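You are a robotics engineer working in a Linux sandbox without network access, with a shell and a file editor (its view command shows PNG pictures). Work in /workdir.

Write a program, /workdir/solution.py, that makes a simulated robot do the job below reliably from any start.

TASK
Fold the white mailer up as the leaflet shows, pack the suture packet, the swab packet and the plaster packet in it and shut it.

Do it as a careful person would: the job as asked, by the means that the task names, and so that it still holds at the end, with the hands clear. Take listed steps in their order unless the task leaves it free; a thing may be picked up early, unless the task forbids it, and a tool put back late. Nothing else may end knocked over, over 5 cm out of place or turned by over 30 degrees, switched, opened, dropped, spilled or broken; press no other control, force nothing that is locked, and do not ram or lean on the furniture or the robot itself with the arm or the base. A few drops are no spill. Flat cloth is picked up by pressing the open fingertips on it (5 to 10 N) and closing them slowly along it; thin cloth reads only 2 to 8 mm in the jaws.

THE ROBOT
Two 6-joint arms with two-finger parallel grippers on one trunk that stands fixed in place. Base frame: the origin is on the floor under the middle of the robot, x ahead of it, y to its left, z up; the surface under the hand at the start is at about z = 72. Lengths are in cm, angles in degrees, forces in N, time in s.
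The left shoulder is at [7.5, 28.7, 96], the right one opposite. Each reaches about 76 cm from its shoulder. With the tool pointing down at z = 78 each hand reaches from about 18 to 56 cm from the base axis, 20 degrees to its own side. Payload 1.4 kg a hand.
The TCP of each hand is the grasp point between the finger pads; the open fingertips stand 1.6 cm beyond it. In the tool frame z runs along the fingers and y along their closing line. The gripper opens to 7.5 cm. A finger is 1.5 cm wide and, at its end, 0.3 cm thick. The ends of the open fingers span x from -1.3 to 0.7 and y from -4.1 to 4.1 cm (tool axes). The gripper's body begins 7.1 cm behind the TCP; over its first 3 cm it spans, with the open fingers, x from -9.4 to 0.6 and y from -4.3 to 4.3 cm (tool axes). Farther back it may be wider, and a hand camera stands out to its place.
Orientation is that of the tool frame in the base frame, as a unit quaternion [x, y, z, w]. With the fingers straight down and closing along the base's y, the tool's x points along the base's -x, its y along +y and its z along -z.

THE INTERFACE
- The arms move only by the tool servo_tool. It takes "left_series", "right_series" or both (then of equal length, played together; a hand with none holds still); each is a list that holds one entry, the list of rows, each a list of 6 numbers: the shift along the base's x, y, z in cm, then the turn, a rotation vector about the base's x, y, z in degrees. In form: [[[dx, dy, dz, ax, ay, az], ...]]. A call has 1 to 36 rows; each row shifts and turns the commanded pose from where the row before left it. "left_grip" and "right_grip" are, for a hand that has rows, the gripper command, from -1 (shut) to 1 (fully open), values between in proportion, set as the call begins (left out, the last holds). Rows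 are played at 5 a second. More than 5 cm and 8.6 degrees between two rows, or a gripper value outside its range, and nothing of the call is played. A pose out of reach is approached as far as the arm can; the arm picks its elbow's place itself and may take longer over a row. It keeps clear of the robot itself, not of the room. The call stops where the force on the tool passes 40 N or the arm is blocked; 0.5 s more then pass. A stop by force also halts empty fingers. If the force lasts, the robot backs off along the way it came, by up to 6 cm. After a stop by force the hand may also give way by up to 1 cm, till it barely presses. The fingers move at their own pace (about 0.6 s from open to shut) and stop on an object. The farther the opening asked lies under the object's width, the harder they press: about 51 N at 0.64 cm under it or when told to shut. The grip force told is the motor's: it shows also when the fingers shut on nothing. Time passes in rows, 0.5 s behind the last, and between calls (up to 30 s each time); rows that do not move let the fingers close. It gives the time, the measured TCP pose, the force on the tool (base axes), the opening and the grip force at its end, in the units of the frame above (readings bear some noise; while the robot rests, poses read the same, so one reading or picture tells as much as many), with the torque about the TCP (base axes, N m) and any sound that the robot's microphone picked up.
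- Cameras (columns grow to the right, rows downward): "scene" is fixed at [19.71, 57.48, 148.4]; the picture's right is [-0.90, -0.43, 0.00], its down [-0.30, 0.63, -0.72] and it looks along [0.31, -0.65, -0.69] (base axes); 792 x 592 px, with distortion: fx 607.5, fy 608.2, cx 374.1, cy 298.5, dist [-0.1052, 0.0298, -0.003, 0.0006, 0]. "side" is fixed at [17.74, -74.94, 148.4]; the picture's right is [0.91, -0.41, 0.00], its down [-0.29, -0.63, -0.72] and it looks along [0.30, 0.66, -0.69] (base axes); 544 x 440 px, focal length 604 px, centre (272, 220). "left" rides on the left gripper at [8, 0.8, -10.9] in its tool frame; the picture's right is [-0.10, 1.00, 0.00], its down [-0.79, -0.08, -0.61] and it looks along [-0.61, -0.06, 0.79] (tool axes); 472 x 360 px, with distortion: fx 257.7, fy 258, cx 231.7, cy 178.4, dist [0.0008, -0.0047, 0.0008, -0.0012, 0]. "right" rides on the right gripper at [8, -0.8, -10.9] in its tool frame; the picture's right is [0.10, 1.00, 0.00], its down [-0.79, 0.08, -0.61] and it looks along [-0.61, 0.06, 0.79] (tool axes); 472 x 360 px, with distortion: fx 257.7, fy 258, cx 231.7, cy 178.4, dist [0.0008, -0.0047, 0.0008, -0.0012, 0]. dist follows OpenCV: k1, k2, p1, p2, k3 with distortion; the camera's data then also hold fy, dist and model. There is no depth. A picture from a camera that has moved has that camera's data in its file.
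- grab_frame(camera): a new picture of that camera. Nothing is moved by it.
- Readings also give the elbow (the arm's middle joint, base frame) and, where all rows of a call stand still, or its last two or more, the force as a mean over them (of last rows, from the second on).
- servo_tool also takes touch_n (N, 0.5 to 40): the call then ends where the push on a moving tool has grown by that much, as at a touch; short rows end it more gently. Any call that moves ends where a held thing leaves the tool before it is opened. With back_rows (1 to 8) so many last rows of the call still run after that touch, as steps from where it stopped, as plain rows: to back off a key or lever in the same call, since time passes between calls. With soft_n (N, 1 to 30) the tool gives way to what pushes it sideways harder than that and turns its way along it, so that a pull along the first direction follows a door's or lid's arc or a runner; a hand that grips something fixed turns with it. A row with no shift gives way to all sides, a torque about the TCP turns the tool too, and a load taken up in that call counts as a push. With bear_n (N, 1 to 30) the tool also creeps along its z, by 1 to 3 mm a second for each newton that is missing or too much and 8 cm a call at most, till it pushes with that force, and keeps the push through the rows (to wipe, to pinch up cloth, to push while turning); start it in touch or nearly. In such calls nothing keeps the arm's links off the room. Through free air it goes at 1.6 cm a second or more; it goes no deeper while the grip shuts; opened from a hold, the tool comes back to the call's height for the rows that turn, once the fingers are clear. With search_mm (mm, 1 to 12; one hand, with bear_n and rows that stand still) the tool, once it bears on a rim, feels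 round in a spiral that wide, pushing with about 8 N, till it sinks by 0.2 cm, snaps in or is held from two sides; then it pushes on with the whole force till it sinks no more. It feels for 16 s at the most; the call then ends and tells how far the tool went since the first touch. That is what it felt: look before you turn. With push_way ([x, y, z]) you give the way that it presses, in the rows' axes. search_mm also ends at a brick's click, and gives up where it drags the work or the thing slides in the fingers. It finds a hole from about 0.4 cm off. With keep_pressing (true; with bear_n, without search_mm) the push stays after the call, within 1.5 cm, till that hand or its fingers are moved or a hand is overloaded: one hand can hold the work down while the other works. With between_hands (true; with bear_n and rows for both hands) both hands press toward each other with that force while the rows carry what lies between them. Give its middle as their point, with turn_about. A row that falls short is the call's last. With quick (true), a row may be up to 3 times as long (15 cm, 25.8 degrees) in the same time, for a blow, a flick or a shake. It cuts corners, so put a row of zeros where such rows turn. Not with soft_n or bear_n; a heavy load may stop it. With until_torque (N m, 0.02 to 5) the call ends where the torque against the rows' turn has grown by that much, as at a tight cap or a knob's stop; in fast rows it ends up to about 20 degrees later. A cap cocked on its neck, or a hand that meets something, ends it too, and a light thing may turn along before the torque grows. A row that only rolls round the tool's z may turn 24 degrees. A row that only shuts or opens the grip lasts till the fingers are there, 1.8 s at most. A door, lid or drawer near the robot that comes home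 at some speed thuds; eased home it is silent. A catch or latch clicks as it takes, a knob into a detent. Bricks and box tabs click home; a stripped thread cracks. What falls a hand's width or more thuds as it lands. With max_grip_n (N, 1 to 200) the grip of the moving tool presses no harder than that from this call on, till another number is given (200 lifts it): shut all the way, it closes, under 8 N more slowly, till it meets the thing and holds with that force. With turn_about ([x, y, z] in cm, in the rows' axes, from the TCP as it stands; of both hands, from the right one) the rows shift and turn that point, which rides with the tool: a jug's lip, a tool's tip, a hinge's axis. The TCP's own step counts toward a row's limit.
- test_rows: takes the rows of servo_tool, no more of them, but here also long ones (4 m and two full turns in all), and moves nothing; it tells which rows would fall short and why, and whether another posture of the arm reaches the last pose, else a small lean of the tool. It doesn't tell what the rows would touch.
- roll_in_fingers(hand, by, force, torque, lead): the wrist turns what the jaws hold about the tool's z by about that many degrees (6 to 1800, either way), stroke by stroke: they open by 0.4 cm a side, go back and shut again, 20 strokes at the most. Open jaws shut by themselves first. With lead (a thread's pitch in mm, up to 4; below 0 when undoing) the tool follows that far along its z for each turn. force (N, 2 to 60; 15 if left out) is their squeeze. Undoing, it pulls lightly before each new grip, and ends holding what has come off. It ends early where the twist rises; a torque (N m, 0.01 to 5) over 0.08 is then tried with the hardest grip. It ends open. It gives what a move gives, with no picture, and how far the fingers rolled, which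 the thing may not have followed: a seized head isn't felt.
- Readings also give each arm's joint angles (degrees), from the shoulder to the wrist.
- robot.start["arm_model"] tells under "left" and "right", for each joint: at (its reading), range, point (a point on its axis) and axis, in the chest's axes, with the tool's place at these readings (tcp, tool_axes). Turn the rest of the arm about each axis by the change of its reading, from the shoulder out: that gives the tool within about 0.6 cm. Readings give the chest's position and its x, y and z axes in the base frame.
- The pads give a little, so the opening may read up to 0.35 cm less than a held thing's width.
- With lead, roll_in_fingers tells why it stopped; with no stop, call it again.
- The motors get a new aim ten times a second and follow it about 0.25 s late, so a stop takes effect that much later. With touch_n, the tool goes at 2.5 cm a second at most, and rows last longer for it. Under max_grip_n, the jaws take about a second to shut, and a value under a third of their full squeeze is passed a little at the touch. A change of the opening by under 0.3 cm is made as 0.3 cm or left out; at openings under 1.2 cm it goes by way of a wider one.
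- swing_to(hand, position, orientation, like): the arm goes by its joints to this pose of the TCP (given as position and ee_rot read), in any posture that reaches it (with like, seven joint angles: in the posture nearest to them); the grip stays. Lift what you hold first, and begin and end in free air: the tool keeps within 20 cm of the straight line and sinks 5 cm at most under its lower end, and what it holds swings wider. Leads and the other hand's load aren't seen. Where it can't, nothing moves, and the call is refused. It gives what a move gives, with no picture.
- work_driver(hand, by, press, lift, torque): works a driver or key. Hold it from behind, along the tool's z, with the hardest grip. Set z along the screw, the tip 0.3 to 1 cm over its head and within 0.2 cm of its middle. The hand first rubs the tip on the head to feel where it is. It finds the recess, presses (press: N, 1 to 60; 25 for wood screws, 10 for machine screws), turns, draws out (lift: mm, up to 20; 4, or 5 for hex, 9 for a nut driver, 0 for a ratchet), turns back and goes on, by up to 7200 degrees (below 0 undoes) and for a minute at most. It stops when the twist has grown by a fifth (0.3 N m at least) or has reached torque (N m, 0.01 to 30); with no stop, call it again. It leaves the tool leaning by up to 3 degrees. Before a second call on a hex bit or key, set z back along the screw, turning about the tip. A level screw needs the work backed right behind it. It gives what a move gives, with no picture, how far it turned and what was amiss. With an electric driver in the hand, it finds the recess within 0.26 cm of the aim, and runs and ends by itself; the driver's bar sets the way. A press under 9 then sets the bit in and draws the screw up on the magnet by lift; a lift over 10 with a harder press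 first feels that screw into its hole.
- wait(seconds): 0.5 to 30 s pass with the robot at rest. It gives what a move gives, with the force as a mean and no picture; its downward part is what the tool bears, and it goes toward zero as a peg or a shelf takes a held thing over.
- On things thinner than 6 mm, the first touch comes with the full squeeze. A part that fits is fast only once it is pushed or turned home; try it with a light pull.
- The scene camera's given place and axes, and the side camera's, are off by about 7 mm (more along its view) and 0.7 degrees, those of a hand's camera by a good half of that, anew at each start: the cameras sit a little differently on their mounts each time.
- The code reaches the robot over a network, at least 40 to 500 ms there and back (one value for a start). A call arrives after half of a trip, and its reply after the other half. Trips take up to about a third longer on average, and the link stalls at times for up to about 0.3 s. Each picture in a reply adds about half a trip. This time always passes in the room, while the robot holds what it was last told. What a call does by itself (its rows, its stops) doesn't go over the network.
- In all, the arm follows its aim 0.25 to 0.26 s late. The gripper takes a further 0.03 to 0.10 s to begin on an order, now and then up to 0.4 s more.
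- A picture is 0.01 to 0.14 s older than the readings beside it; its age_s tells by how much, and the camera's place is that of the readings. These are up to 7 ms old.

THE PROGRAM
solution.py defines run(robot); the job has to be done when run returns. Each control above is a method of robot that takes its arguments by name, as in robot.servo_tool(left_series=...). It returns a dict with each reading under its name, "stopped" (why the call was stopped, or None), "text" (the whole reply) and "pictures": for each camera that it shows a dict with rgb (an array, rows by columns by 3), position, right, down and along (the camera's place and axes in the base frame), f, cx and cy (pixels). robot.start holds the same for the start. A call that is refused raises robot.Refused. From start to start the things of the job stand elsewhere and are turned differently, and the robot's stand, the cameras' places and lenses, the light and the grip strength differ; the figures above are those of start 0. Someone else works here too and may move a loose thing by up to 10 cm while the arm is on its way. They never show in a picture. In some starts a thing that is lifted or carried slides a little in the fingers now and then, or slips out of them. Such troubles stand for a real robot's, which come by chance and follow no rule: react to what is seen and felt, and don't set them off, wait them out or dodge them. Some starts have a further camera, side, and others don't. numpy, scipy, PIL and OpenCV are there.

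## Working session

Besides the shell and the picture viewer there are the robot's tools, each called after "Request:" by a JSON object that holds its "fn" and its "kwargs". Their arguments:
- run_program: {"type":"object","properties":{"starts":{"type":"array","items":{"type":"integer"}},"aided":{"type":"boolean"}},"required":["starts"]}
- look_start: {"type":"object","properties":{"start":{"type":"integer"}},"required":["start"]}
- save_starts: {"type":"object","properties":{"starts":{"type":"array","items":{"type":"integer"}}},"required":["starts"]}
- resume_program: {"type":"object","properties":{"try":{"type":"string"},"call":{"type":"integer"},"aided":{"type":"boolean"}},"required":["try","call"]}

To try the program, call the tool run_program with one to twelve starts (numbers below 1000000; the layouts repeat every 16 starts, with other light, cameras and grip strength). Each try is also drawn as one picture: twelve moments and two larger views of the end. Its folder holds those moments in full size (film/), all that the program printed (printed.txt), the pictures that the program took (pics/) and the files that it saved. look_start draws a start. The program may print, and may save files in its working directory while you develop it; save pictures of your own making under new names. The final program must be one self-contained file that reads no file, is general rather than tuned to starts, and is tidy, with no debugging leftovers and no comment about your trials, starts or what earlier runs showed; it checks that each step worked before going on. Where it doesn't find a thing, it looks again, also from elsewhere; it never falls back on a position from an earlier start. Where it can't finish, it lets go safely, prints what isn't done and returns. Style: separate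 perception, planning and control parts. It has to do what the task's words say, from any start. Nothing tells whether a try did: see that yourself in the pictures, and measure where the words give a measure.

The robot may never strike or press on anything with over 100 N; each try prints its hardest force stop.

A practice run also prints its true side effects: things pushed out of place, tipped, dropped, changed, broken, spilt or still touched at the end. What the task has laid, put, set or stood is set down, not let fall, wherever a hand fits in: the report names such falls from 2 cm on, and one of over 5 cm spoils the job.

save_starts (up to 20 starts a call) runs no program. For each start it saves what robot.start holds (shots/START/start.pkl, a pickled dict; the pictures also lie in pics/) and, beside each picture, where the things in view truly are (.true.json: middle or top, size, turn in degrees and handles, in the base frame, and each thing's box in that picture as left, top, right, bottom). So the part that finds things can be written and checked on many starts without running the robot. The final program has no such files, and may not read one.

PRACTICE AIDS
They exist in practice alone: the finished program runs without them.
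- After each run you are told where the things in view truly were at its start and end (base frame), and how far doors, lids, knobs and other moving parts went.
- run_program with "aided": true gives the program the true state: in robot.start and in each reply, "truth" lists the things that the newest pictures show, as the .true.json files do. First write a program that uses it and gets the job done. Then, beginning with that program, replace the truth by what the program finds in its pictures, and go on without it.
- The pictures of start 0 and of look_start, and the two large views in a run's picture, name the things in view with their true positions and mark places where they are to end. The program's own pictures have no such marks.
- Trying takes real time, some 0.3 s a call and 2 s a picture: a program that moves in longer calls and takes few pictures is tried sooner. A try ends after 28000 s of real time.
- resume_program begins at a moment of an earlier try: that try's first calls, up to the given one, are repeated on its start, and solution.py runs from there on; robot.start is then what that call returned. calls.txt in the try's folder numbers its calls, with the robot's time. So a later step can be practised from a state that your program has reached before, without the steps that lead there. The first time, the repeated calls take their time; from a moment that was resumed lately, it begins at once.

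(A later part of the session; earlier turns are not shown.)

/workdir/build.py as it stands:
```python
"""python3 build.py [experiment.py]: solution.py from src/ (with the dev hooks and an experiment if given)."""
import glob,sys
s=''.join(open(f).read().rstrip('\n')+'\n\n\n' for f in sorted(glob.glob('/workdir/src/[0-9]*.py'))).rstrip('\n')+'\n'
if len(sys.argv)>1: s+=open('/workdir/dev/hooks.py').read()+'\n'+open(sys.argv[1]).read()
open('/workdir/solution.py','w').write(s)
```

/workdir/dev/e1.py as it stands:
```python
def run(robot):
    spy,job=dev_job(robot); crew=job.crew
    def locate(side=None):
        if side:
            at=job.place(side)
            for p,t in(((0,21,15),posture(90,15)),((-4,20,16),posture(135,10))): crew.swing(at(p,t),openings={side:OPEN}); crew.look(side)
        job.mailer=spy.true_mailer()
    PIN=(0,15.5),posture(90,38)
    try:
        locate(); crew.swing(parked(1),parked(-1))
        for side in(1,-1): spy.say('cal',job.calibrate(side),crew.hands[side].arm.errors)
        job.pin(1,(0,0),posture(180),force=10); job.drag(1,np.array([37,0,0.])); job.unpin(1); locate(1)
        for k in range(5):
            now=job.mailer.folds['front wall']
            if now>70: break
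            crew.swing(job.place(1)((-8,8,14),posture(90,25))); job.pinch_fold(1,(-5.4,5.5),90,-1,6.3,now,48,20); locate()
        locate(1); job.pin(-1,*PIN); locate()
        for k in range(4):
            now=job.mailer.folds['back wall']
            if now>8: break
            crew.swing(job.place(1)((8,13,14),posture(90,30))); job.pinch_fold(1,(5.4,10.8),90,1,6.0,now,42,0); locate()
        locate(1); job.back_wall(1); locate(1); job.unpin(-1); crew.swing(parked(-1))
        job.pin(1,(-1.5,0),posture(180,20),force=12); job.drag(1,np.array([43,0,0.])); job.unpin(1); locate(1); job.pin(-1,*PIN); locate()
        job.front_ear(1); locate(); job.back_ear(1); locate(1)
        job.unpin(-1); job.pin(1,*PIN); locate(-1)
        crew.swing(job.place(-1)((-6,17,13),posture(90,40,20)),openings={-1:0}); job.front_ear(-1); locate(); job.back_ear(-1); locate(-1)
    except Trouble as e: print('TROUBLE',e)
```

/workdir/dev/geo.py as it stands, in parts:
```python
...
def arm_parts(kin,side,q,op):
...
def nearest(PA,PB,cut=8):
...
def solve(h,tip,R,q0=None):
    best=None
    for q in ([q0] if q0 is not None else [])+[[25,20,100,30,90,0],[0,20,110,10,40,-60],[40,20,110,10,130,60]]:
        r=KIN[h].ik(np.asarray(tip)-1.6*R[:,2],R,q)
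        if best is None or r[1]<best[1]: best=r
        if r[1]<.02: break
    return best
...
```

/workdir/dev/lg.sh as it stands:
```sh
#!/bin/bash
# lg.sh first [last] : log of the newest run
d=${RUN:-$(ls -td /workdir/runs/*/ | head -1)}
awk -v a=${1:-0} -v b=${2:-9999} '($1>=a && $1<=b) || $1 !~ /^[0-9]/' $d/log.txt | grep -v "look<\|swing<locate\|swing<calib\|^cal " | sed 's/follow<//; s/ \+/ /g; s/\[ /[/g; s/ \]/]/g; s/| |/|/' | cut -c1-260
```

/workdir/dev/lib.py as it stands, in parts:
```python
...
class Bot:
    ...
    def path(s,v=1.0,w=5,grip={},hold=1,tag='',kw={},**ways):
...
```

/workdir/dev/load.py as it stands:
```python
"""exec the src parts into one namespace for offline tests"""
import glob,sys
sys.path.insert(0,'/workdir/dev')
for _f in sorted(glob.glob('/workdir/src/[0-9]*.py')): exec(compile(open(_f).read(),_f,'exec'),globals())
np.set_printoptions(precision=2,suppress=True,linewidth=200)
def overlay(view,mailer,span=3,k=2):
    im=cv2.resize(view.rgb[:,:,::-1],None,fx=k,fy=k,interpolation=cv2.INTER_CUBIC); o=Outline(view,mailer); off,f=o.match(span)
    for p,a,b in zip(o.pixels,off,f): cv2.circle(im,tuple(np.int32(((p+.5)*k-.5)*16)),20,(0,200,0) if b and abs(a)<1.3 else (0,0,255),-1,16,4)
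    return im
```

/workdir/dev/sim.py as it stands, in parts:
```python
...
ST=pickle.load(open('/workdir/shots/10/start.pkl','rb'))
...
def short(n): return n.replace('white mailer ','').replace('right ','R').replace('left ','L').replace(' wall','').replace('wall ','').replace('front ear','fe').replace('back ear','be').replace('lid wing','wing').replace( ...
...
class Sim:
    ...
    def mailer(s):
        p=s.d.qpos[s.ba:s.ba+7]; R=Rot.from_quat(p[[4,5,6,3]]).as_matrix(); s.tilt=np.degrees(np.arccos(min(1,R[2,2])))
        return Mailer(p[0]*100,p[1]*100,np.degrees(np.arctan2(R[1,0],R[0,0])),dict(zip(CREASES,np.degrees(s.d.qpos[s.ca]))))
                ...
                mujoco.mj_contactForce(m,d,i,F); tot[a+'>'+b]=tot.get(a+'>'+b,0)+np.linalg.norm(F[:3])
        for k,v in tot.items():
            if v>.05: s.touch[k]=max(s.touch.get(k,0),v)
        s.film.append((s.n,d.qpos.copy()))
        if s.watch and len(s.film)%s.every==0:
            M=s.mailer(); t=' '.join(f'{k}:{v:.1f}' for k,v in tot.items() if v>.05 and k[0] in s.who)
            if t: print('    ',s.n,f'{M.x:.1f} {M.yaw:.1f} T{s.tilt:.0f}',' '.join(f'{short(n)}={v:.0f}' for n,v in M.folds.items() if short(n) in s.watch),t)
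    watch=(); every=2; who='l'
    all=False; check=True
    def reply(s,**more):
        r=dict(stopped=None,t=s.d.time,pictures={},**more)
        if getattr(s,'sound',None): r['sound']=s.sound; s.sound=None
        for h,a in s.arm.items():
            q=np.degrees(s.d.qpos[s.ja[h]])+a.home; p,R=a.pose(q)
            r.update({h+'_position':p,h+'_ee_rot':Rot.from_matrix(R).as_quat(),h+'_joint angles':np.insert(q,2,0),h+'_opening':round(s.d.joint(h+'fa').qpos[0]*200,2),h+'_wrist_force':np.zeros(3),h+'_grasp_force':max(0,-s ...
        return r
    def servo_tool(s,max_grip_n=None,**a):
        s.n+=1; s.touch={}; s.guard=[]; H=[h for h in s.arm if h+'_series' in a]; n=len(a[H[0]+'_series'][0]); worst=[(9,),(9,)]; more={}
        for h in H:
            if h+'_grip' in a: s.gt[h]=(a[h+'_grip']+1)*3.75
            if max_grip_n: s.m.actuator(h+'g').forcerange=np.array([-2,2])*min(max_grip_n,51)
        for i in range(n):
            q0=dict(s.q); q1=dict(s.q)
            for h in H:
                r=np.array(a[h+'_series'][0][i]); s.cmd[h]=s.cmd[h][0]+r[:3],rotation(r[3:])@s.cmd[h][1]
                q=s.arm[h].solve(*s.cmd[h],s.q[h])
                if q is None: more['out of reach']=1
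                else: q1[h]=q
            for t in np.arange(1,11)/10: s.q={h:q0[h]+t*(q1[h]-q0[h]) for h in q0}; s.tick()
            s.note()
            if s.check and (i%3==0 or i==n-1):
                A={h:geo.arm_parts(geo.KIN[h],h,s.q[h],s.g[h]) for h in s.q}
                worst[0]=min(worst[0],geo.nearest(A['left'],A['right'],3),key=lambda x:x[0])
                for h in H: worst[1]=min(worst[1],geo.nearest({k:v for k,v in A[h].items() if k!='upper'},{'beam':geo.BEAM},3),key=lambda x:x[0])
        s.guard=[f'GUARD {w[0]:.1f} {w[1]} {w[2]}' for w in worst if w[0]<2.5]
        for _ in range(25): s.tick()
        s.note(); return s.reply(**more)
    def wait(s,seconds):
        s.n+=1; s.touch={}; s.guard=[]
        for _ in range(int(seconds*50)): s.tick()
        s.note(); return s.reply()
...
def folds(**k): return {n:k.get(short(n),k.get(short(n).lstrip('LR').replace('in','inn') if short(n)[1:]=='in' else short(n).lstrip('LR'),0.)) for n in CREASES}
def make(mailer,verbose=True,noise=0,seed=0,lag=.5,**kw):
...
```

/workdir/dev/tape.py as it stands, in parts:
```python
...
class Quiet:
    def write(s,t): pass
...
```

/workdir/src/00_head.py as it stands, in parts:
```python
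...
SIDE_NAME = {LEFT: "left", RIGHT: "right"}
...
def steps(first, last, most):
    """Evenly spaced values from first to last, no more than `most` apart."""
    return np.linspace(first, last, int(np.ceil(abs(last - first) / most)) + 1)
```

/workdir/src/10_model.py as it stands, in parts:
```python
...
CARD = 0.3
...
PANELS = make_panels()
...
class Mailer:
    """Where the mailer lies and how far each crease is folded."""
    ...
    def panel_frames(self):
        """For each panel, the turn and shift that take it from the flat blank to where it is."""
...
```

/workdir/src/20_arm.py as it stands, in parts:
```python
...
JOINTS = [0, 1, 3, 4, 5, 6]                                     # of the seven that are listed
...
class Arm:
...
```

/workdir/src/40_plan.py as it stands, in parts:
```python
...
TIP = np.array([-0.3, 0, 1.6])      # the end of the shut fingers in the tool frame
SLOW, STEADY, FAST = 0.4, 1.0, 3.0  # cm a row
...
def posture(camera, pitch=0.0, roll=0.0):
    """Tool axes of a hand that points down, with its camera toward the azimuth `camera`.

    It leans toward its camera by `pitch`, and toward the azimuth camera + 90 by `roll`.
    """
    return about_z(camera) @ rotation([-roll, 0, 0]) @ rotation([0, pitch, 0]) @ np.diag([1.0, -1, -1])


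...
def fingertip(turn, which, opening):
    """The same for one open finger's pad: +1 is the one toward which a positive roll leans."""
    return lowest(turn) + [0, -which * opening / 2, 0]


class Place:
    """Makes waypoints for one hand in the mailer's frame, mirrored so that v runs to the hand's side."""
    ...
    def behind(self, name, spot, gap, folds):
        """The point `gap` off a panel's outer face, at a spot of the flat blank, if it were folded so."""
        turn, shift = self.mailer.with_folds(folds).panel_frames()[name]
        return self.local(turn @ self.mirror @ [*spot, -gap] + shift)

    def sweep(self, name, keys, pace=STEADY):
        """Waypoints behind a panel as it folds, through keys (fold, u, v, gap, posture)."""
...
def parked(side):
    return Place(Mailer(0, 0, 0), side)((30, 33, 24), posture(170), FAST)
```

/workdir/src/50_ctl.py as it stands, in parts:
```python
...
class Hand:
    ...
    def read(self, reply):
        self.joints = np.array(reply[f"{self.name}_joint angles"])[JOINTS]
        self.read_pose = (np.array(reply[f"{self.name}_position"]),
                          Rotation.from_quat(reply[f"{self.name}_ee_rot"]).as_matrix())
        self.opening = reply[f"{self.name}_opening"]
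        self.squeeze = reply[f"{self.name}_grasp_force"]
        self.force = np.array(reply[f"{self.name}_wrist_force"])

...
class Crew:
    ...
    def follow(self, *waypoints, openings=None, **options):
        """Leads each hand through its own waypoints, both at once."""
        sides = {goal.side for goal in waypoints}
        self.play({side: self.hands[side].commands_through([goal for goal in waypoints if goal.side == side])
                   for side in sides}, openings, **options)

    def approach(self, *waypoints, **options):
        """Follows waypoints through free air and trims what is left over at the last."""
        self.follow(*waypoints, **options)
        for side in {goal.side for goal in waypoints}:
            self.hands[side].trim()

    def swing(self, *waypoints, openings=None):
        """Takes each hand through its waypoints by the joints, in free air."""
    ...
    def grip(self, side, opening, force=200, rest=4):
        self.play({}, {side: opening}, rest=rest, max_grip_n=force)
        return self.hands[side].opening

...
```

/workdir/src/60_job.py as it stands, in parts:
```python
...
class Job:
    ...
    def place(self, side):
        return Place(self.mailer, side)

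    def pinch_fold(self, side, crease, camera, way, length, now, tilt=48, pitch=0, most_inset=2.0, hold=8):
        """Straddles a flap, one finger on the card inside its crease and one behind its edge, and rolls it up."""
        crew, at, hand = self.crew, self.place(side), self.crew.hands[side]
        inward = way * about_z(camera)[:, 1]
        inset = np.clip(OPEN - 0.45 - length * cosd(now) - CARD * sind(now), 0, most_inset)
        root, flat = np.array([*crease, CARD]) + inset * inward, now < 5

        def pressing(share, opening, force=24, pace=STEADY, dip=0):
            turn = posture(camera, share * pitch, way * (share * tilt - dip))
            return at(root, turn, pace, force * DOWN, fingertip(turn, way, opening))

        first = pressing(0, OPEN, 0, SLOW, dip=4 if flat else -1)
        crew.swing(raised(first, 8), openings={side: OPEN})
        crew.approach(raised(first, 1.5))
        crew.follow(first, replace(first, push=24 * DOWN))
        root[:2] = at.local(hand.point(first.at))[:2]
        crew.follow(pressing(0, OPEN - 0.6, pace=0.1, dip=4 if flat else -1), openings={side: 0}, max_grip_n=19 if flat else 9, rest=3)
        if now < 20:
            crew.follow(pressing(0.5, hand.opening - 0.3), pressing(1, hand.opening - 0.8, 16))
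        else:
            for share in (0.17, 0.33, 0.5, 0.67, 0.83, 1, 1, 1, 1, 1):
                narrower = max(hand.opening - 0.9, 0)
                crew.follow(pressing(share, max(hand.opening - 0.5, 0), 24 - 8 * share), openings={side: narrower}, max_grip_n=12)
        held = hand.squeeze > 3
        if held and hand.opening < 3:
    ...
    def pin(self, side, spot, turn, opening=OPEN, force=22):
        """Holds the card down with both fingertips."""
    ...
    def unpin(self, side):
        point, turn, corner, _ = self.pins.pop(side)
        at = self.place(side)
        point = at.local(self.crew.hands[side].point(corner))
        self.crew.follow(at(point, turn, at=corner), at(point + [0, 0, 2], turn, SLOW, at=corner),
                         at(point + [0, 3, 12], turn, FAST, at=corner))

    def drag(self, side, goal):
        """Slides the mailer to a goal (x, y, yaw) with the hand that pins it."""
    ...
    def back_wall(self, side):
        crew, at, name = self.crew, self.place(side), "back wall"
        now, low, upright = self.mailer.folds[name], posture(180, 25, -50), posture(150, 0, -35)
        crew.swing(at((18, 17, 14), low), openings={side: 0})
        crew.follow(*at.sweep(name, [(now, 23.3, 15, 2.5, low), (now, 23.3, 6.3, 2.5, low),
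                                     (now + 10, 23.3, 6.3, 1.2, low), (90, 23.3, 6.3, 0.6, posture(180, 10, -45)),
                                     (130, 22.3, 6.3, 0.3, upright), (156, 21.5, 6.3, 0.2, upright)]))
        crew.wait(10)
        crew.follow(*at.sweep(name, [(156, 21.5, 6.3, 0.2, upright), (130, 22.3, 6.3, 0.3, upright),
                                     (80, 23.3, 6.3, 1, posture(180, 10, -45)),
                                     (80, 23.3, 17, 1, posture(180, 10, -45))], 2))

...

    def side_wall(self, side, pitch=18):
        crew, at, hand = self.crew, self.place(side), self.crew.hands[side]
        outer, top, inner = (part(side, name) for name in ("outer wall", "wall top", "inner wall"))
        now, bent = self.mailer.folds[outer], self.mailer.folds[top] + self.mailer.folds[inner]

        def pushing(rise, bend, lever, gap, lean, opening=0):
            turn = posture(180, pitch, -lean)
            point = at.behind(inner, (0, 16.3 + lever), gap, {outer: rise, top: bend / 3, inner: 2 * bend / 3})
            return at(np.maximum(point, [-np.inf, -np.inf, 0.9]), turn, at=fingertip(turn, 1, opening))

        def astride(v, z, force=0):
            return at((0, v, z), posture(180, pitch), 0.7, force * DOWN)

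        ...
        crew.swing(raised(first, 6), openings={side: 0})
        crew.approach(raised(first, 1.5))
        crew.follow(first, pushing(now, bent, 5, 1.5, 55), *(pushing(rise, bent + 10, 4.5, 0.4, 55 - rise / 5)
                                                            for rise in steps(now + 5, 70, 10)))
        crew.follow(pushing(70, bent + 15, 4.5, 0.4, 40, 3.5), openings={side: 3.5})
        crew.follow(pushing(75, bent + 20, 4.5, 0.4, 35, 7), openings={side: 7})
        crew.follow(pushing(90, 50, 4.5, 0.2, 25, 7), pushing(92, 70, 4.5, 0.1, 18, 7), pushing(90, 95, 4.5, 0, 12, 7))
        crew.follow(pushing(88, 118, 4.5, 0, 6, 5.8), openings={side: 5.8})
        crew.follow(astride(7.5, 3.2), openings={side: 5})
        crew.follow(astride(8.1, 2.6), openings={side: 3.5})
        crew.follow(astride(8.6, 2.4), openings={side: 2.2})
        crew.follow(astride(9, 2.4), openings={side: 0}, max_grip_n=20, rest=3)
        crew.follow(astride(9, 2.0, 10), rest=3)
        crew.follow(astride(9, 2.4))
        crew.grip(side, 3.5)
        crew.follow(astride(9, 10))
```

View /workdir/tmp/m.png

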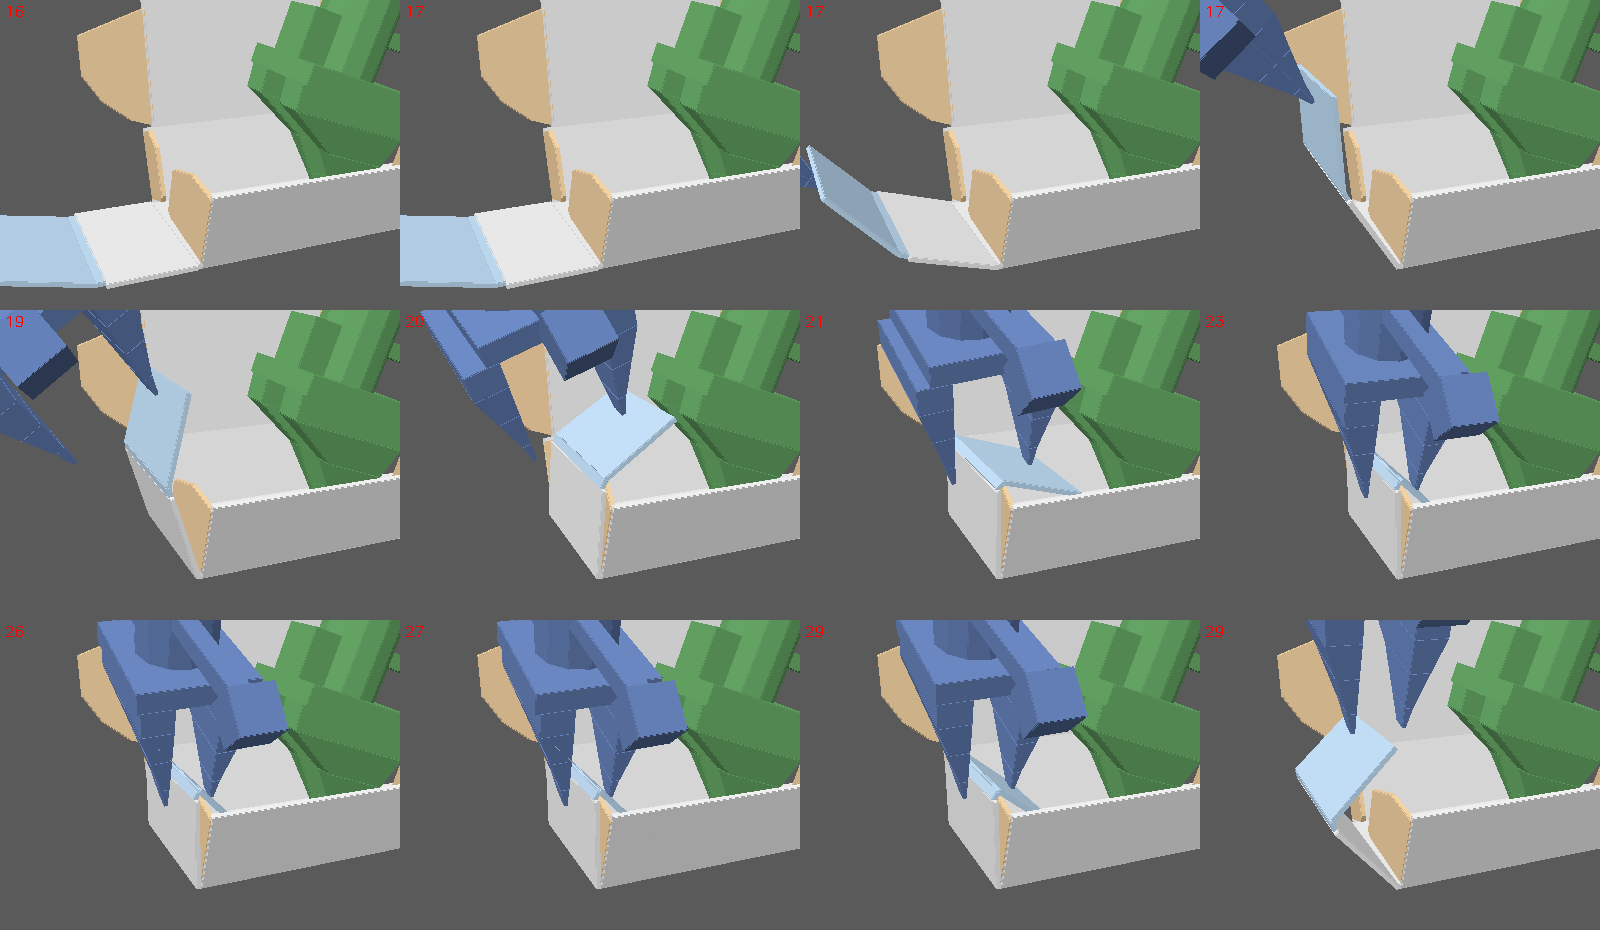

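```bash
cd /workdir && python3 - <<'E'
s=open('src/60_job.py').read()
s=s.replace("most_inset=2.0, hold=8):","most_inset=2.0, hold=8, bite=19):").replace("max_grip_n=19 if flat else 9","max_grip_n=bite if flat else 9")
s=s.replace("crew.follow(astride(7.5, 3.2), openings={side: 5})","crew.follow(astride(7.5, 3.2), openings={side: 5}, max_grip_n=12)")
open('src/60_job.py','w').write(s)
s=open('dev/e1.py').read()
s=s.replace("    except Trouble","""        job.unpin(1); crew.swing(parked(-1)); locate(1)
        for k in range(3):
            now=job.mailer.folds['left inner wall']+job.mailer.folds['left wall top']
            if now>15: break
            crew.swing(job.place(1)((0,19,14),posture(180,15))); job.pinch_fold(1,(0,16.3),180,1,6.2,now,32,10,most_inset=.6,bite=12); locate()
        locate(1); job.pin(-1,(0,5),posture(90,20),opening=3,force=15); locate(); job.side_wall(1); locate(1)
    except Trouble""")
open('dev/e1.py','w').write(s)
E
python3 build.py dev/e1.py; echo "030_start3 152" > dev/resume.txt; tail -2 runs/030_start3/calls.txt | cut -c1-200
```

```text
151 466.9 s servo_tool
152 467.2 s grab_frame
```

Request:
{"fn": "resume_program", "kwargs": {"try": "runs/030_start3", "call": 152, "aided": true}}

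```text
start 3: the program ran to its end; ended at 619 s after 62 calls; force stops 0; side effects: kit box is still touched; picture: runs/031_start3/film.png
truly, at the start (base frame, cm): white mailer middle [35.3, 5.6, 72.1], turned -92.0 degrees; suture packet middle [37.5, 37.2, 72.8], turned 17.0 degrees; white mailer inside top [35.7, 5.6, 72.3], turned -92.0 degrees; swab packet middle [58.9, 28.5, 72.8], turned -123.0 degrees; plaster packet middle [42.7, -40.2, 72.8], turned -45.0 degrees; suture hank middle [33.8, 58.1, 75.7], turned -90.0 degrees; suture hank middle [33.8, 55.1, 75.7], turned -90.0 degrees; suture hank middle [33.8, 61.1, 75.7], turned -90.0 degrees; suture hank middle [33.8, 52.1, 75.7], turned -90.0 degrees; suture hank middle [33.8, 49.1, 75.7], turned -90.0 degrees; suture hank middle [33.8, 46.1, 75.7], turned -90.0 degrees; hank block middle [33.8, 53.5, 73.4], turned -90.0 degrees; white mailer right front ear middle [26.6, -5.5, 72.1], turned to -0.0 degrees (shut 90.0, open 0.0); domed lid middle [48.3, 55.0, 75.5], turned -90.0 degrees; white mailer right outer wall middle [34.9, -6.9, 72.1], turned to -0.0 degrees (shut 90.0, open 0.0); white mailer right wall top middle [34.8, -10.4, 72.1], turned to 0.0 degrees (shut 90.0, open 0.0)
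truly, at the end (base frame, cm): white mailer middle [34.9, 0.2, 72.1], turned -117.0 degrees; suture packet middle [37.5, 37.2, 72.8], turned 17.0 degrees; white mailer inside top [35.3, 0.1, 72.3], turned -117.0 degrees; swab packet middle [58.9, 28.5, 72.8], turned -123.0 degrees; plaster packet middle [42.7, -40.2, 72.8], turned -45.0 degrees; white mailer right front ear middle [27.3, -6.0, 75.7], turned to 89.0 degrees (shut 90.0, open 0.0); white mailer right back ear middle [34.8, -10.0, 75.9], turned to 85.5 degrees (shut 90.0, open 0.0); white mailer right outer wall middle [29.3, -10.9, 72.2], turned to 0.3 degrees (shut 90.0, open 0.0); white mailer front wall middle [29.3, 3.1, 75.1], turned to 72.9 degrees (shut 90.0, open 0.0); white mailer back wall middle [40.9, -2.8, 75.0], turned to 64.9 degrees (shut 90.0, open 0.0); white mailer right wall top middle [27.7, -14.0, 72.2], turned to 0.2 degrees (shut 90.0, open 0.0); white mailer left inner wall middle [40.1, 10.4, 79.8], turned to 65.8 degrees (shut 90.0, open 0.0); white mailer right inner wall middle [26.1, -17.1, 72.2], turned to -0.0 degrees (shut 90.0, open 0.0); white mailer lid middle [43.3, -4.0, 82.9], turned to 10.6 degrees (shut 90.0, open 0.0); white mailer right lid wing middle [39.0, -13.6, 82.8], turned to -12.6 degrees (shut 90.0, open 0.0); white mailer left wall top middle [41.0, 12.3, 77.3], turned to 19.6 degrees (shut 90.0, open 0.0)
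truly, parts that move: white mailer right front ear turns from 90 (shut) to 0 (open) degrees: -0 at the start, -2.5 to 151.8 on the way, 89 at the end; white mailer right outer wall turns from 90 (shut) to 0 (open) degrees: -0 at the start, -1 to 2.5 on the way, 0.3 at the end; white mailer right wall top turns from 90 (shut) to 0 (open) degrees: 0 at the start, 0 to 3 on the way, 0.2 at the end; white mailer left inner wall turns from 90 (shut) to 0 (open) degrees: 0 at the start, 0 to 113.8 on the way, 65.8 at the end; white mailer left wall top turns from 90 (shut) to 0 (open) degrees: 0 at the start, 0 to 40 on the way, 19.6 at the end; white mailer left front ear turns from 90 (shut) to 0 (open) degrees: -0 at the start, -2.5 to 144.4 on the way, 86.1 at the end; white mailer left outer wall turns from 90 (shut) to 0 (open) degrees: -0 at the start, -1.9 to 95.7 on the way, 49.8 at the end; white mailer right inner wall turns from 90 (shut) to 0 (open) degrees: 0 at the start, 0 to 0 on the way, -0 at the end
```

```bash
cd /workdir && dev/lg.sh 153 | grep -v "approach\|unpin" | sed 's/pinch_fold/pf/; s/side_wall/sw/' | grep "=\|stopped\|drag\|sw \|pin" | cut -c1-170
```

```text
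164 t510 pf box 35.3 0.8 -26 | back=61 Lin=6 | l [-0.9 16.6 0.4] F[1 1 -13] op4.2
174 t533 pf box 35.0 1.0 -27 | back=64 Lfe=84 Lbe=92 Ltop=7 Lin=35 | l [-0.7 16. 0.3] F[-1 -4 -14] op6.2 g8
175 t534 pf box 35.0 1.0 -27 | Lbe=85 Ltop=0 Lin=12 | l [-0.6 15.8 0.2] F[1 0 -2] op7.5
184 t556 pf box 34.9 0.5 -26 | Lbe=93 Ltop=5 Lin=43 | l [-0.4 15.9 0.3] F[-1 -3 -15] op6.0 g7
185 t558 pf box 34.9 0.5 -26 | Lbe=85 Ltop=1 Lin=17 | l [-0.2 15.8 0.3] F[-1 0 -3] op7.5
193 t573 swing<pin box 34.9 0.2 -27 | r [-0.1 6.6 12.2] F[-1 0 -2] op2.9
195 t579 pin box 34.9 0.2 -27 | r [0. 5.1 0.3] F[-1 -1 -19] op2.9
196 t583 swing<sw box 34.9 0.2 -27 | l [0.3 25.3 6.9] F[4 5 -1] op0.0
198 t590 sw box 34.9 0.2 -27 | Lout=66 Ltop=7 Lin=28 | l [-0. 11.5 11.] F[-4 -3 1] op0.0
199 t592 sw box 34.9 0.2 -27 | Lout=70 | l [-0.3 10.9 10.9] F[2 1 -1] op3.5
200 t593 sw box 34.9 0.2 -27 | Lout=76 | l [0.1 9.7 11.1] F[-3 -2 2] op7.0
201 t596 sw box 34.9 0.2 -27 | Lfe=108 Lbe=104 Lout=96 Ltop=35 Lin=49 | l [-0. 4.1 7.1] F[1 -1 -4] op7.0
202 t597 sw box 34.9 0.2 -27 | Lfe=101 Lbe=99 Lout=93 Ltop=40 Lin=72 | l [-0.1 4.7 5.3] F[2 -1 -4] op5.8
203 t600 sw box 34.9 0.2 -27 | Lfe=89 Lbe=89 Lout=89 Lin=93 | l [0.4 7.1 3.4] F[0 0 -3] op4.9
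204 t601 sw box 34.9 0.2 -27 | Ltop=38 Lin=109 | l [0.4 7.6 2.8] F[1 2 -4] op3.5 g4
205 t602 sw box 34.9 0.2 -27 | Lin=112 | l [0.4 7.9 2.8] F[1 1 -7] op3.2 g9
206 t604 sw box 34.9 0.2 -27 | l [0.4 7.9 2.8] F[0 2 -8] op3.0 g17
207 t606 sw box 34.9 0.2 -27 | l [0.5 8. 2.8] F[1 2 -20] op2.9 g18
208 t607 sw box 34.9 0.2 -27 | l [0.5 8. 2.8] F[-1 2 0] op2.9 g18
209 t609 grip<sw box 34.9 0.2 -27 | l [0.5 7.9 2.9] F[-2 2 0] op3.5
210 t612 sw box 34.9 0.2 -27 | Lfe=86 Lbe=84 Lout=50 Ltop=20 Lin=66 | l [-0.1 8.7 9.6] F[1 0 1] op3.5
```

View /workdir/runs/031_start3/film.png

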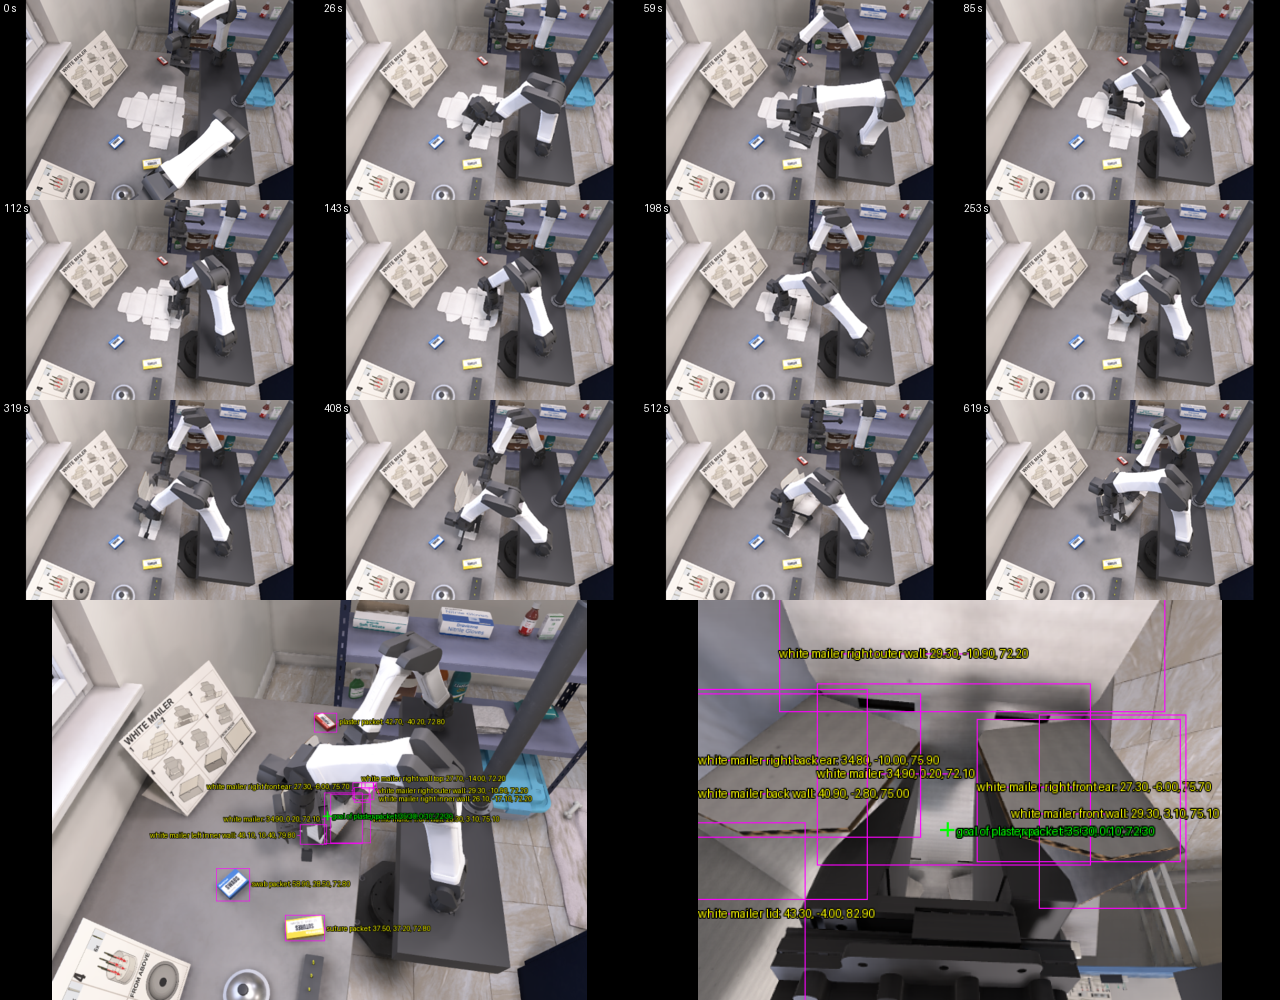

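```bash
cd /workdir && awk '$1>=151 && $1<=163' runs/031_start3/log.txt | cut -c1-150; awk '$1>=62 && $1<=71' runs/030_start3/log.txt | cut -c1-150
```

```text
151 t467 swing<locate box 41.0 1.1 -6 |  | r [-3.9 20.  16.1] F[-4  1  0] op7.5
152 t0 look<locate box 41.0 1.1 -6 | 
153 t483 follow<unpin box 40.9 1.0 -5 |  | l [ 0.3 18.2 12.5] F[-1  0  3] op7.5
154 t486 swing<<module> box 40.9 1.0 -5 |  | r [-8.  34.8 24.1] F[0 1 2] op7.5
155 t488 swing<locate box 40.9 1.0 -5 |  | l [ 0.4 21.  14.9] F[ 0 -2  3] op7.5
156 t0 look<locate box 40.9 1.0 -5 | 
157 t491 swing<locate box 40.9 1.0 -5 |  | l [-3.4 20.2 16.1] F[-4  0  0] op7.5
158 t0 look<locate box 40.9 1.0 -5 | 
159 t494 swing<<module> box 40.9 1.0 -5 |  | l [ 0.1 19.  14. ] F[ 5 -3  0] op7.5
160 t496 swing<pinch_fold box 40.9 1.0 -5 |  | l [-0.1 19.4  8.1] F[5 0 0] op7.5
161 t500 follow<approach box 40.9 1.0 -5 |  | l [ 0.1 15.7  2. ] F[ 0  1 -2] op7.5
162 t503 follow<pinch_fold box 40.9 1.0 -5 |  | l [-0.4 15.5  0.1] F[  1   4 -28] op7.5
163 t506 follow<pinch_fold box 41.0 1.4 -5 |  | l [-0.5 15.5  0.1] F[ -4   0 -21] op6.5 g12
62 t152 follow<pinch_fold box 37.1 1.0 0 | front=133 | l [-5.2  5.9  0.7] F[  7  -1 -15] op0.5 g3
63 t154 follow<pinch_fold box 37.1 1.0 0 | front=136 Lfe=-2 Rfe=-2 | l [-5.2  5.9  0.8] F[  7   0 -19] op0.3 g12
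64 t155 follow<pinch_fold box 37.1 1.0 0 |  | l [-5.2  5.9  0.8] F[  8   0 -17] op0.3 g12
65 t156 follow<pinch_fold box 37.1 1.0 0 |  | l [-5.2  5.9  0.8] F[  8   0 -17] op0.3 g12
66 t165 wait<pinch_fold box 37.1 1.0 0 | 
67 t167 follow<pinch_fold box 37.2 1.1 0 | front=113 | l [-5.2  6.   0.5] F[-4  2 -4] op2.3
68 t168 follow<pinch_fold box 37.2 1.1 0 | front=84 | l [-5.2  6.   0.4] F[-4  2 -2] op4.3
69 t170 follow<pinch_fold box 37.4 1.2 0 | front=80 | l [-4.8  6.   0.4] F[-3  2  0] op6.3
70 t172 follow<pinch_fold box 37.7 1.2 -1 |  | l [-4.2  5.9  9.2] F[-1 -1  2] op7.5
71 t175 swing<locate box 37.7 1.2 -1 |  | l [-0.1 21.2 15. ] F[-2  2  0] op7.5
```

```bash
cd /workdir && python3 - <<'E'
s=open('src/60_job.py').read()
s=s.replace("most_inset=2.0, hold=8, bite=19):","most_inset=2.0, hold=30, bite=19):")
s=s.replace("turn = posture(camera, share * pitch, way","turn = posture(camera, np.interp(share, (0, 1), pitch), way").replace("tilt=48, pitch=0, most","tilt=48, pitch=(0, 0), most")
s=s.replace("crew.wait(10)\n        crew.follow(*at.sweep(name, [(156, 21.5","crew.wait(30)\n        crew.follow(*at.sweep(name, [(156, 21.5")
s=s.replace("def side_wall(self, side, pitch=18)","def side_wall(self, side, pitch=25, u=-1)").replace("(0, 16.3 + lever)","(u, 16.3 + lever)").replace("at((0, v, z), posture(180, pitch)","at((u, v, z), posture(180, pitch)")
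open('src/60_job.py','w').write(s)
s=open('dev/e1.py').read()
s=s.replace("now,48,20)","now,48,(0,20))").replace("now,42,0)","now,42)").replace("(0,16.3),180,1,6.2,now,32,10,","(-2,16.3),180,1,6.2,now,34,(12,28),").replace("((0,19,14),posture(180,15))","((-2,19,14),posture(180,15))")
s=s.replace("locate(1); job.pin(-1,*PIN); locate()\n        for k","locate(1); job.pin(-1,(0,18.5),posture(90,38)); locate()\n        for k")
s=s.replace("job.pin(1,(-1.5,0),posture(180,20),force=12); job.drag(1,np.array([43,0,0.])); job.unpin(1); locate(1);","job.slide(1,np.array([42,0,0.])); locate(1);")
open('dev/e1.py','w').write(s)
E
cat >> src/60_job.py <<'E'

    def slide(self, side, goal):
        """Takes the standing front wall between the fingers and slides the mailer to a goal (x, y, yaw)."""
        crew, at = self.crew, self.place(side)
        point = at.behind("front wall", (-9.6, 3), -CARD / 2, {})
        turn = posture(90, 15, 90 - self.mailer.folds["front wall"])
        crew.swing(at(point + [0, 3, 9], turn), openings={side: 5})
        crew.approach(at(point + [0, 0, 4], turn, 2), at(point, turn))
        crew.grip(side, 0, 25)
        start = np.array([self.mailer.x, self.mailer.y, self.mailer.yaw])
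        crew.follow(*(Place(Mailer(*start + share * (goal - start)), side)(point, turn) for share in steps(0, 1, 0.2)))
        self.mailer = replace(self.mailer, x=goal[0], y=goal[1], yaw=goal[2])
        crew.grip(side, 5, rest=2)
        crew.follow(self.place(side)(point + [0, 0, 4], turn), self.place(side)(point + [0, 3, 9], turn, FAST))
E
cat > tmp/t1.py <<'E'
import sys; sys.path.insert(0,'/workdir/dev')
from sim import *
sim,job=make(Mailer(41,0,0,folds(front=87,back=87,fe=82,be=83,lid=10)),mu=.8)
try:
    job.locate(); m=job.mailer; job.crew.swing(job.place(1)((-2,19,14),posture(180,15))); job.pinch_fold(1,(-2,16.3),180,1,6.2,m.folds['left inner wall']+8,34,(12,28),most_inset=1.2)
    job.locate(); n=sim.n; sim.all=True; job.pin(-1,(0,5),posture(90,20),opening=3,force=15); job.side_wall(1)
except Trouble as e: print(e)
E
python3 tmp/t1.py | sed 's/r\.f[ab]0>floor:[0-9.]* //g' | cut -c1-250
```

```text
3 t8 box 41.0 0.0 -0.4 | back=83 | l.fb2>Lwing:4.0 l.fb3>Lwing:0.1 
4 t10 box 41.0 0.0 -0.4 |  | l.fb3>Lwing:0.1 l.fb0>Lout:19.5 l.fb0>Ltop:8.0 
5 t12 box 41.0 0.0 -0.4 |  | l.fa0>Lin:10.0 l.fb3>Lwing:0.1 l.fb0>Lout:19.6 l.fb0>Ltop:11.1 
6 t14 box 41.2 -8.5 -3.1 | back=92 lid=37 Ltop=4 Lin=6 | l.fa0>Lin:12.0 l.fb3>Lwing:0.3 l.fb0>Lout:24.1 l.fb0>Ltop:20.0 l.j5>tuck:14.9 l.fb0>Lin:14.7 l.fb0>table:7.3 
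7 t44 box 41.2 -8.5 -3.1 |  | l.fb0>table:8.9 
8 t45 box 41.2 -8.5 -3.1 |  | l.fb0>table:7.2 
9 t46 box 41.2 -8.5 -3.1 |  | l.fb0>table:2.6 
12 t53 box 42.4 -6.5 -2.2 | back=94 lid=43 | r.fa0>tuck:0.4 Lbe>Lout:0.3 Rbe>Rout:0.3 r.fa0>lid:0.4 
13 t56 box 45.2 -4.9 -7.8 | front=92 back=89 lid=91 Rbe=88 Rwing=13 | r.fa1>tuck:0.5 Lbe>Lout:1.3 Rbe>Rout:1.3 r.fa0>lid:4.9 r.fb0>Rwing:19.5 r.fa0>Rwing:22.1 front>tuck:20.9 Rfe>Rwing:1.7 Rbe>Rwing:52.6 
14 t58 box 45.5 -4.8 -7.8 | tuck=-4 Rbe=103 | r.fa0>Rwing:42.5 r.fb0>Rwing:47.4 front>tuck:46.5 Rbe>Rwing:161.1 Lfe>Lout:4.1 Rfe>Rout:4.4 
15 t61 box 45.6 -4.7 -7.8 | lid=93 Rbe=130 Rwing=18 | r.fa0>Rwing:63.0 r.fb0>Rwing:32.6 front>tuck:49.4 Lfe>Lout:3.2 Rfe>Rout:3.5 Rbe>Rwing:157.2 Rfe>Rwing:0.8 
16 t63 box 45.6 -4.7 -7.9 | back=86 Rfe=84 Rbe=147 Rwing=21 | r.fa0>Rwing:65.6 r.fb0>Rwing:11.7 front>tuck:48.1 Lfe>Lout:10.1 Rfe>Rwing:44.0 Rfe>Rout:11.7 Rbe>Rwing:158.2 Rfe>floor:3.3 
17 t68 box 45.7 -4.6 -8.0 | lid=95 Rfe=87 Rbe=155 Rwing=23 | r.fa0>Rwing:69.3 r.fb0>Rwing:8.5 Rfe>floor:11.9 front>tuck:22.5 Lfe>Lout:9.0 Rfe>Rwing:57.7 Rfe>Rout:17.7 Rbe>Rwing:25.6 Lbe>Lwing:0.7 
18 t69 box 45.7 -4.5 -8.0 | back=84 | r.fa0>Rwing:67.4 Rfe>floor:17.2 front>tuck:8.1 Lfe>Lout:11.0 Rfe>Rwing:58.0 Rfe>Rout:9.3 Lbe>Lwing:1.2 Rbe>Rwing:32.7 
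19 t70 box 45.7 -4.5 -8.0 | Lwing=-2 | r.fa0>Rwing:67.7 Rfe>floor:21.7 front>tuck:5.4 Lfe>Lout:10.9 Rfe>Rwing:59.1 Lbe>Lwing:1.5 Rbe>Rwing:35.3 
20 t73 box 45.8 -4.4 -8.1 | tuck=3 Rfe=91 Rbe=162 Rwing=29 | r.fa0>Rwing:67.0 Rfe>floor:25.0 front>tuck:14.6 Lfe>Lout:7.9 Rfe>Rwing:63.5 Lbe>Lwing:1.8 Rbe>Rwing:51.5 l.fa0>tuck:9.5 
21 t74 box 45.8 -4.4 -8.1 | tuck=10 Rfe=96 Rbe=166 Rwing=38 | l.fa0>tuck:12.7 r.fa0>Rwing:65.9 Rfe>floor:23.2 front>tuck:13.0 Lfe>Lout:15.1 Rfe>Rwing:70.8 Lbe>Lwing:1.9 Rbe>Rwing:58.8 
22 t75 box 46.2 -4.0 -7.8 | front=90 tuck=-20 Lwing=-5 Rfe=124 Rbe=171 Rwing=66 | l.fa0>tuck:14.2 r.fa0>Rwing:63.3 Rfe>floor:24.9 front>tuck:25.1 Lfe>Lout:16.0 Rfe>Rwing:71.1 Lbe>Lwing:3.8 Rbe>Rwing:56.5 r.fa2>lid:30.2 r.fb2>lid:11.5 r.fb0>Rwing:1.6 
23 t76 box 46.2 -3.9 -7.8 | lid=97 | l.fa0>tuck:7.4 l.fb0>lid:17.6 r.fa2>Rfe:8.3 r.fa2>lid:12.2 r.fa0>Rout:12.8 r.fb2>lid:11.4 r.fb0>Rwing:1.5 front>tuck:24.1 Rfe>lid:5.9 Lbe>Lwing:4.5 Rbe>Rwing:46.2 
24 t77 box 46.2 -3.9 -7.9 |  | l.fa0>lid:18.7 l.fb0>lid:4.7 r.fa2>Rfe:4.2 r.fa2>lid:13.3 r.fa0>Rout:16.9 r.fb2>lid:6.4 r.fb0>Rwing:1.6 front>tuck:21.3 Rfe>lid:4.7 Lbe>Lwing:4.5 Rbe>Rwing:45.7 
25 t78 box 46.2 -3.9 -7.9 | tuck=-17 Rfe=122 | l.fa0>lid:10.9 l.fb0>lid:9.3 r.fa2>Rfe:3.4 r.fa2>lid:10.3 r.fa0>Rout:20.0 r.fb2>lid:8.7 r.fb0>Rwing:1.5 front>tuck:19.4 Rfe>lid:2.9 Lbe>Lwing:4.3 Rbe>Rwing:45.6 
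26 t80 box 46.2 -3.9 -7.9 |  | l.fa0>lid:14.7 l.fb0>lid:13.2 r.fa2>Rfe:3.3 r.fa2>lid:8.3 r.fa0>Rout:25.6 r.fb2>lid:5.7 r.fb0>Rwing:1.3 front>tuck:17.8 Rfe>lid:10.6 Lbe>Lwing:4.1 Rbe>Rwing:45.7 
27 t81 box 46.2 -3.9 -7.9 | Lbe=81 | l.fa0>lid:13.2 l.fb0>lid:11.8 r.fa2>Rfe:3.3 r.fa2>lid:11.1 r.fa0>Rout:25.2 r.fb2>lid:9.3 r.fb0>Rwing:1.6 front>tuck:16.8 Rfe>lid:9.9 Lbe>Lwing:4.0 Rbe>Rwing:45.5 
28 t83 box 46.2 -3.9 -7.9 | tuck=-15 Rfe=120 | l.fa0>lid:11.9 r.fa2>Rfe:1.9 r.fa2>lid:11.4 r.fa0>Rout:21.3 r.fb2>lid:10.4 r.fb0>Rwing:1.4 front>tuck:15.2 Rfe>lid:4.8 Lbe>Lwing:3.5 Rbe>Rwing:45.2 
29 t85 box 46.2 -3.8 -7.9 | front=87 tuck=-11 Lwing=-3 | l.fa0>lid:8.6 r.fa2>Rfe:0.2 r.fa2>lid:18.2 r.fa0>Rout:21.1 r.fb2>lid:13.1 r.fb0>Rwing:1.6 front>tuck:15.0 Rfe>lid:4.6 Lbe>Lwing:3.1 Rbe>Rwing:44.9 l.fa0>tuck:5.1 
```

```bash
cd /workdir && sed -n 63,130p dev/geo.py | grep -n "def nearest" -A14 | cut -c1-220; python3 - <<'E'
s=open('/workdir/dev/sim.py').read()
s=s.replace("worst=[(9,),(9,)]; more={}","worst=[(9,),(9,),(9,)]; more={}")
s=s.replace("""        s.guard=[f'GUARD""","""                if s.avoid:
                    B={n:s.verts[n]@s.d.xmat[s.m.geom(n).bodyid[0]].reshape(3,3).T+s.d.xpos[s.m.geom(n).bodyid[0]]*100 for n in s.avoid}
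                    for h in H: worst[2]=min(worst[2],geo.nearest({k:v for k,v in A[h].items() if k!='upper'},B,3),key=lambda x:x[0])
        s.guard=[f'GUARD""")
s=s.replace("all=False; check=True","all=False; check=True; avoid=()")
open('/workdir/dev/sim.py','w').write(s)
E
cat > tmp/t2.py <<'E'
import sys; sys.path.insert(0,'/workdir/dev')
from sim import *
def panels(m,names):
    F=m.panel_frames(); return {short(n):np.array([[*a,z] for a in PANELS[n].outline for z in(0,.3)])@F[n][0].T+F[n][1] for n in PANELS if short(n) in names}
def clear(m,w,op,names=('lid','tuck','Lwing','Rwing','back','front','Lfe','Lbe')):
    h=SIDE_NAME[w.side]; a=Arm(ST,w.side); p=parked(w.side); q=a.solve(p.point-p.turn@TIP,p.turn,np.array(ST[h+'_joint angles'])[JOINTS]); q=a.solve(w.point-w.turn@w.at,w.turn,q)
    if q is None: return 'NOIK'
    A={k:v for k,v in geo.arm_parts(geo.KIN[h],h,q,op).items() if k!='upper'}; P=panels(m,names); P['beam']=geo.BEAM; out=[]
    for n,v in P.items():
        d=geo.nearest(A,{n:v},3)
        if d[0]<2.5: out.append(f'{d[1]}>{n}:{d[0]:.1f}')
    return ' '.join(out)
if __name__=='__main__':
  m=Mailer(41,0,0,folds(front=88,back=88,fe=84,be=84,lid=4)); at=Place(m,1)
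  for u in(-2,-3.5):
    for p,r in((12,0),(20,0),(25,0),(25,25),(30,25),(30,32),(38,32)):
        t=posture(180,p,r); print('PL',u,p,r,clear(m,at((u,15.7,.3),t,at=fingertip(t,1,6.5)),6.5))
  for u in(-1,-2):
   for p in(25,32):
    for v,z,r,op in((11,11,-40,0),(9.7,11,-35,7),(4,7,-12,7),(5,3.2,0,5),(8.5,2.4,0,1)):
        t=posture(180,p,r); print('SW',u,p,v,z,clear(m,at((u,v,z),t,at=fingertip(t,1,op)),op,('lid','tuck','Lwing','back','front')))
E
python3 tmp/t2.py
```

```text
8:def nearest(PA,PB,cut=8):
9-    best=(cut,None,None)
10-    sa={k:(v.mean(0),np.linalg.norm(v-v.mean(0),axis=1).max()) for k,v in PA.items()}
11-    sb={k:(v.mean(0),np.linalg.norm(v-v.mean(0),axis=1).max()) for k,v in PB.items()}
12-    pairs=sorted((np.linalg.norm(sa[i][0]-sb[j][0])-sa[i][1]-sb[j][1],i,j) for i in PA for j in PB)
13-    for lb,i,j in pairs:
14-        if lb>=best[0]: break
15-        d=dist(PA[i],PB[j])
16-        if d<best[0]: best=(d,i,j)
17-    return best
18-# ---- mailer: flat polygons (u,v), parent, hinge point, hinge axis
19-def rect(u0,u1,v0,v1): return [(u0,v0),(u1,v0),(u1,v1),(u0,v1)]
20-PAN={'base':(None,None,None,rect(-5.4,5.4,-9.32,9.32)),
21- 'front':('base',(-5.4,0),(0,1),rect(-11.7,-5.4,-9.1,9.1)),
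22- 'back':('base',(5.4,0),(0,-1),rect(5.4,11.72,-9.1,9.1)),
PL -2 12 0 fb3>Lwing:0.0
PL -2 20 0 fb2>Lwing:0.9
PL -2 25 0 fb2>Lwing:1.7
PL -2 25 25 fb3>front:1.1 fb2>lid:2.0 j5>tuck:1.4 fb3>Lfe:0.8 fb2>Lbe:1.4 fb2>Lwing:1.7
PL -2 30 25 fb3>front:1.1 fb3>Lfe:0.8 fb2>Lbe:1.7
PL -2 30 32 fb3>front:0.3 fb3>Lfe:0.0 fb2>Lbe:0.8
PL -2 38 32 fb3>front:0.2 fb3>Lfe:0.0 fb2>Lbe:1.4
PL -3.5 12 0 fb3>Lwing:1.2
PL -3.5 20 0 fb2>Lwing:2.4
PL -3.5 25 0 
PL -3.5 25 25 fb3>front:1.0 fb3>Lfe:0.8 fb2>Lbe:1.9
PL -3.5 30 25 fb3>front:1.0 fb3>Lfe:0.9 fb2>Lbe:2.3
PL -3.5 30 32 fb3>front:0.0 fb3>Lfe:0.0 fb2>Lbe:1.5
PL -3.5 38 32 fb3>front:0.0 fb3>Lfe:0.0
SW -1 25 11 11 
SW -1 25 9.7 11 
SW -1 25 4 7 fb2>lid:0.5 fb2>tuck:0.5 fa2>Lwing:0.9
SW -1 25 5 3.2 fb2>front:2.4 fb2>lid:0.6 j5>tuck:0.9 fa2>Lwing:0.6
SW -1 25 8.5 2.4 fb2>front:2.0 fb2>lid:0.6 j5>tuck:0.6 fa2>Lwing:0.6
SW -1 32 11 11 
SW -1 32 9.7 11 
SW -1 32 4 7 fb3>lid:1.8 fb3>tuck:1.7 fa2>Lwing:2.3
SW -1 32 5 3.2 fb2>front:1.8 fb3>lid:1.9 fa3>Lwing:1.9
SW -1 32 8.5 2.4 fb2>front:1.3 fb3>lid:1.9 fa3>Lwing:1.9
SW -2 25 11 11 
SW -2 25 9.7 11 
SW -2 25 4 7 fb2>lid:1.5 fb2>tuck:1.5 fa3>Lwing:1.7
SW -2 25 5 3.2 fb2>front:1.5 fb2>lid:1.6 j5>tuck:1.8 fa2>Lwing:1.6
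SW -2 25 8.5 2.4 fb2>front:1.1 fb2>lid:1.6 j5>tuck:1.6 fa2>Lwing:1.6
SW -2 32 11 11 
SW -2 32 9.7 11 
SW -2 32 4 7 
SW -2 32 5 3.2 fb2>front:0.9
SW -2 32 8.5 2.4 fb2>front:0.5
```

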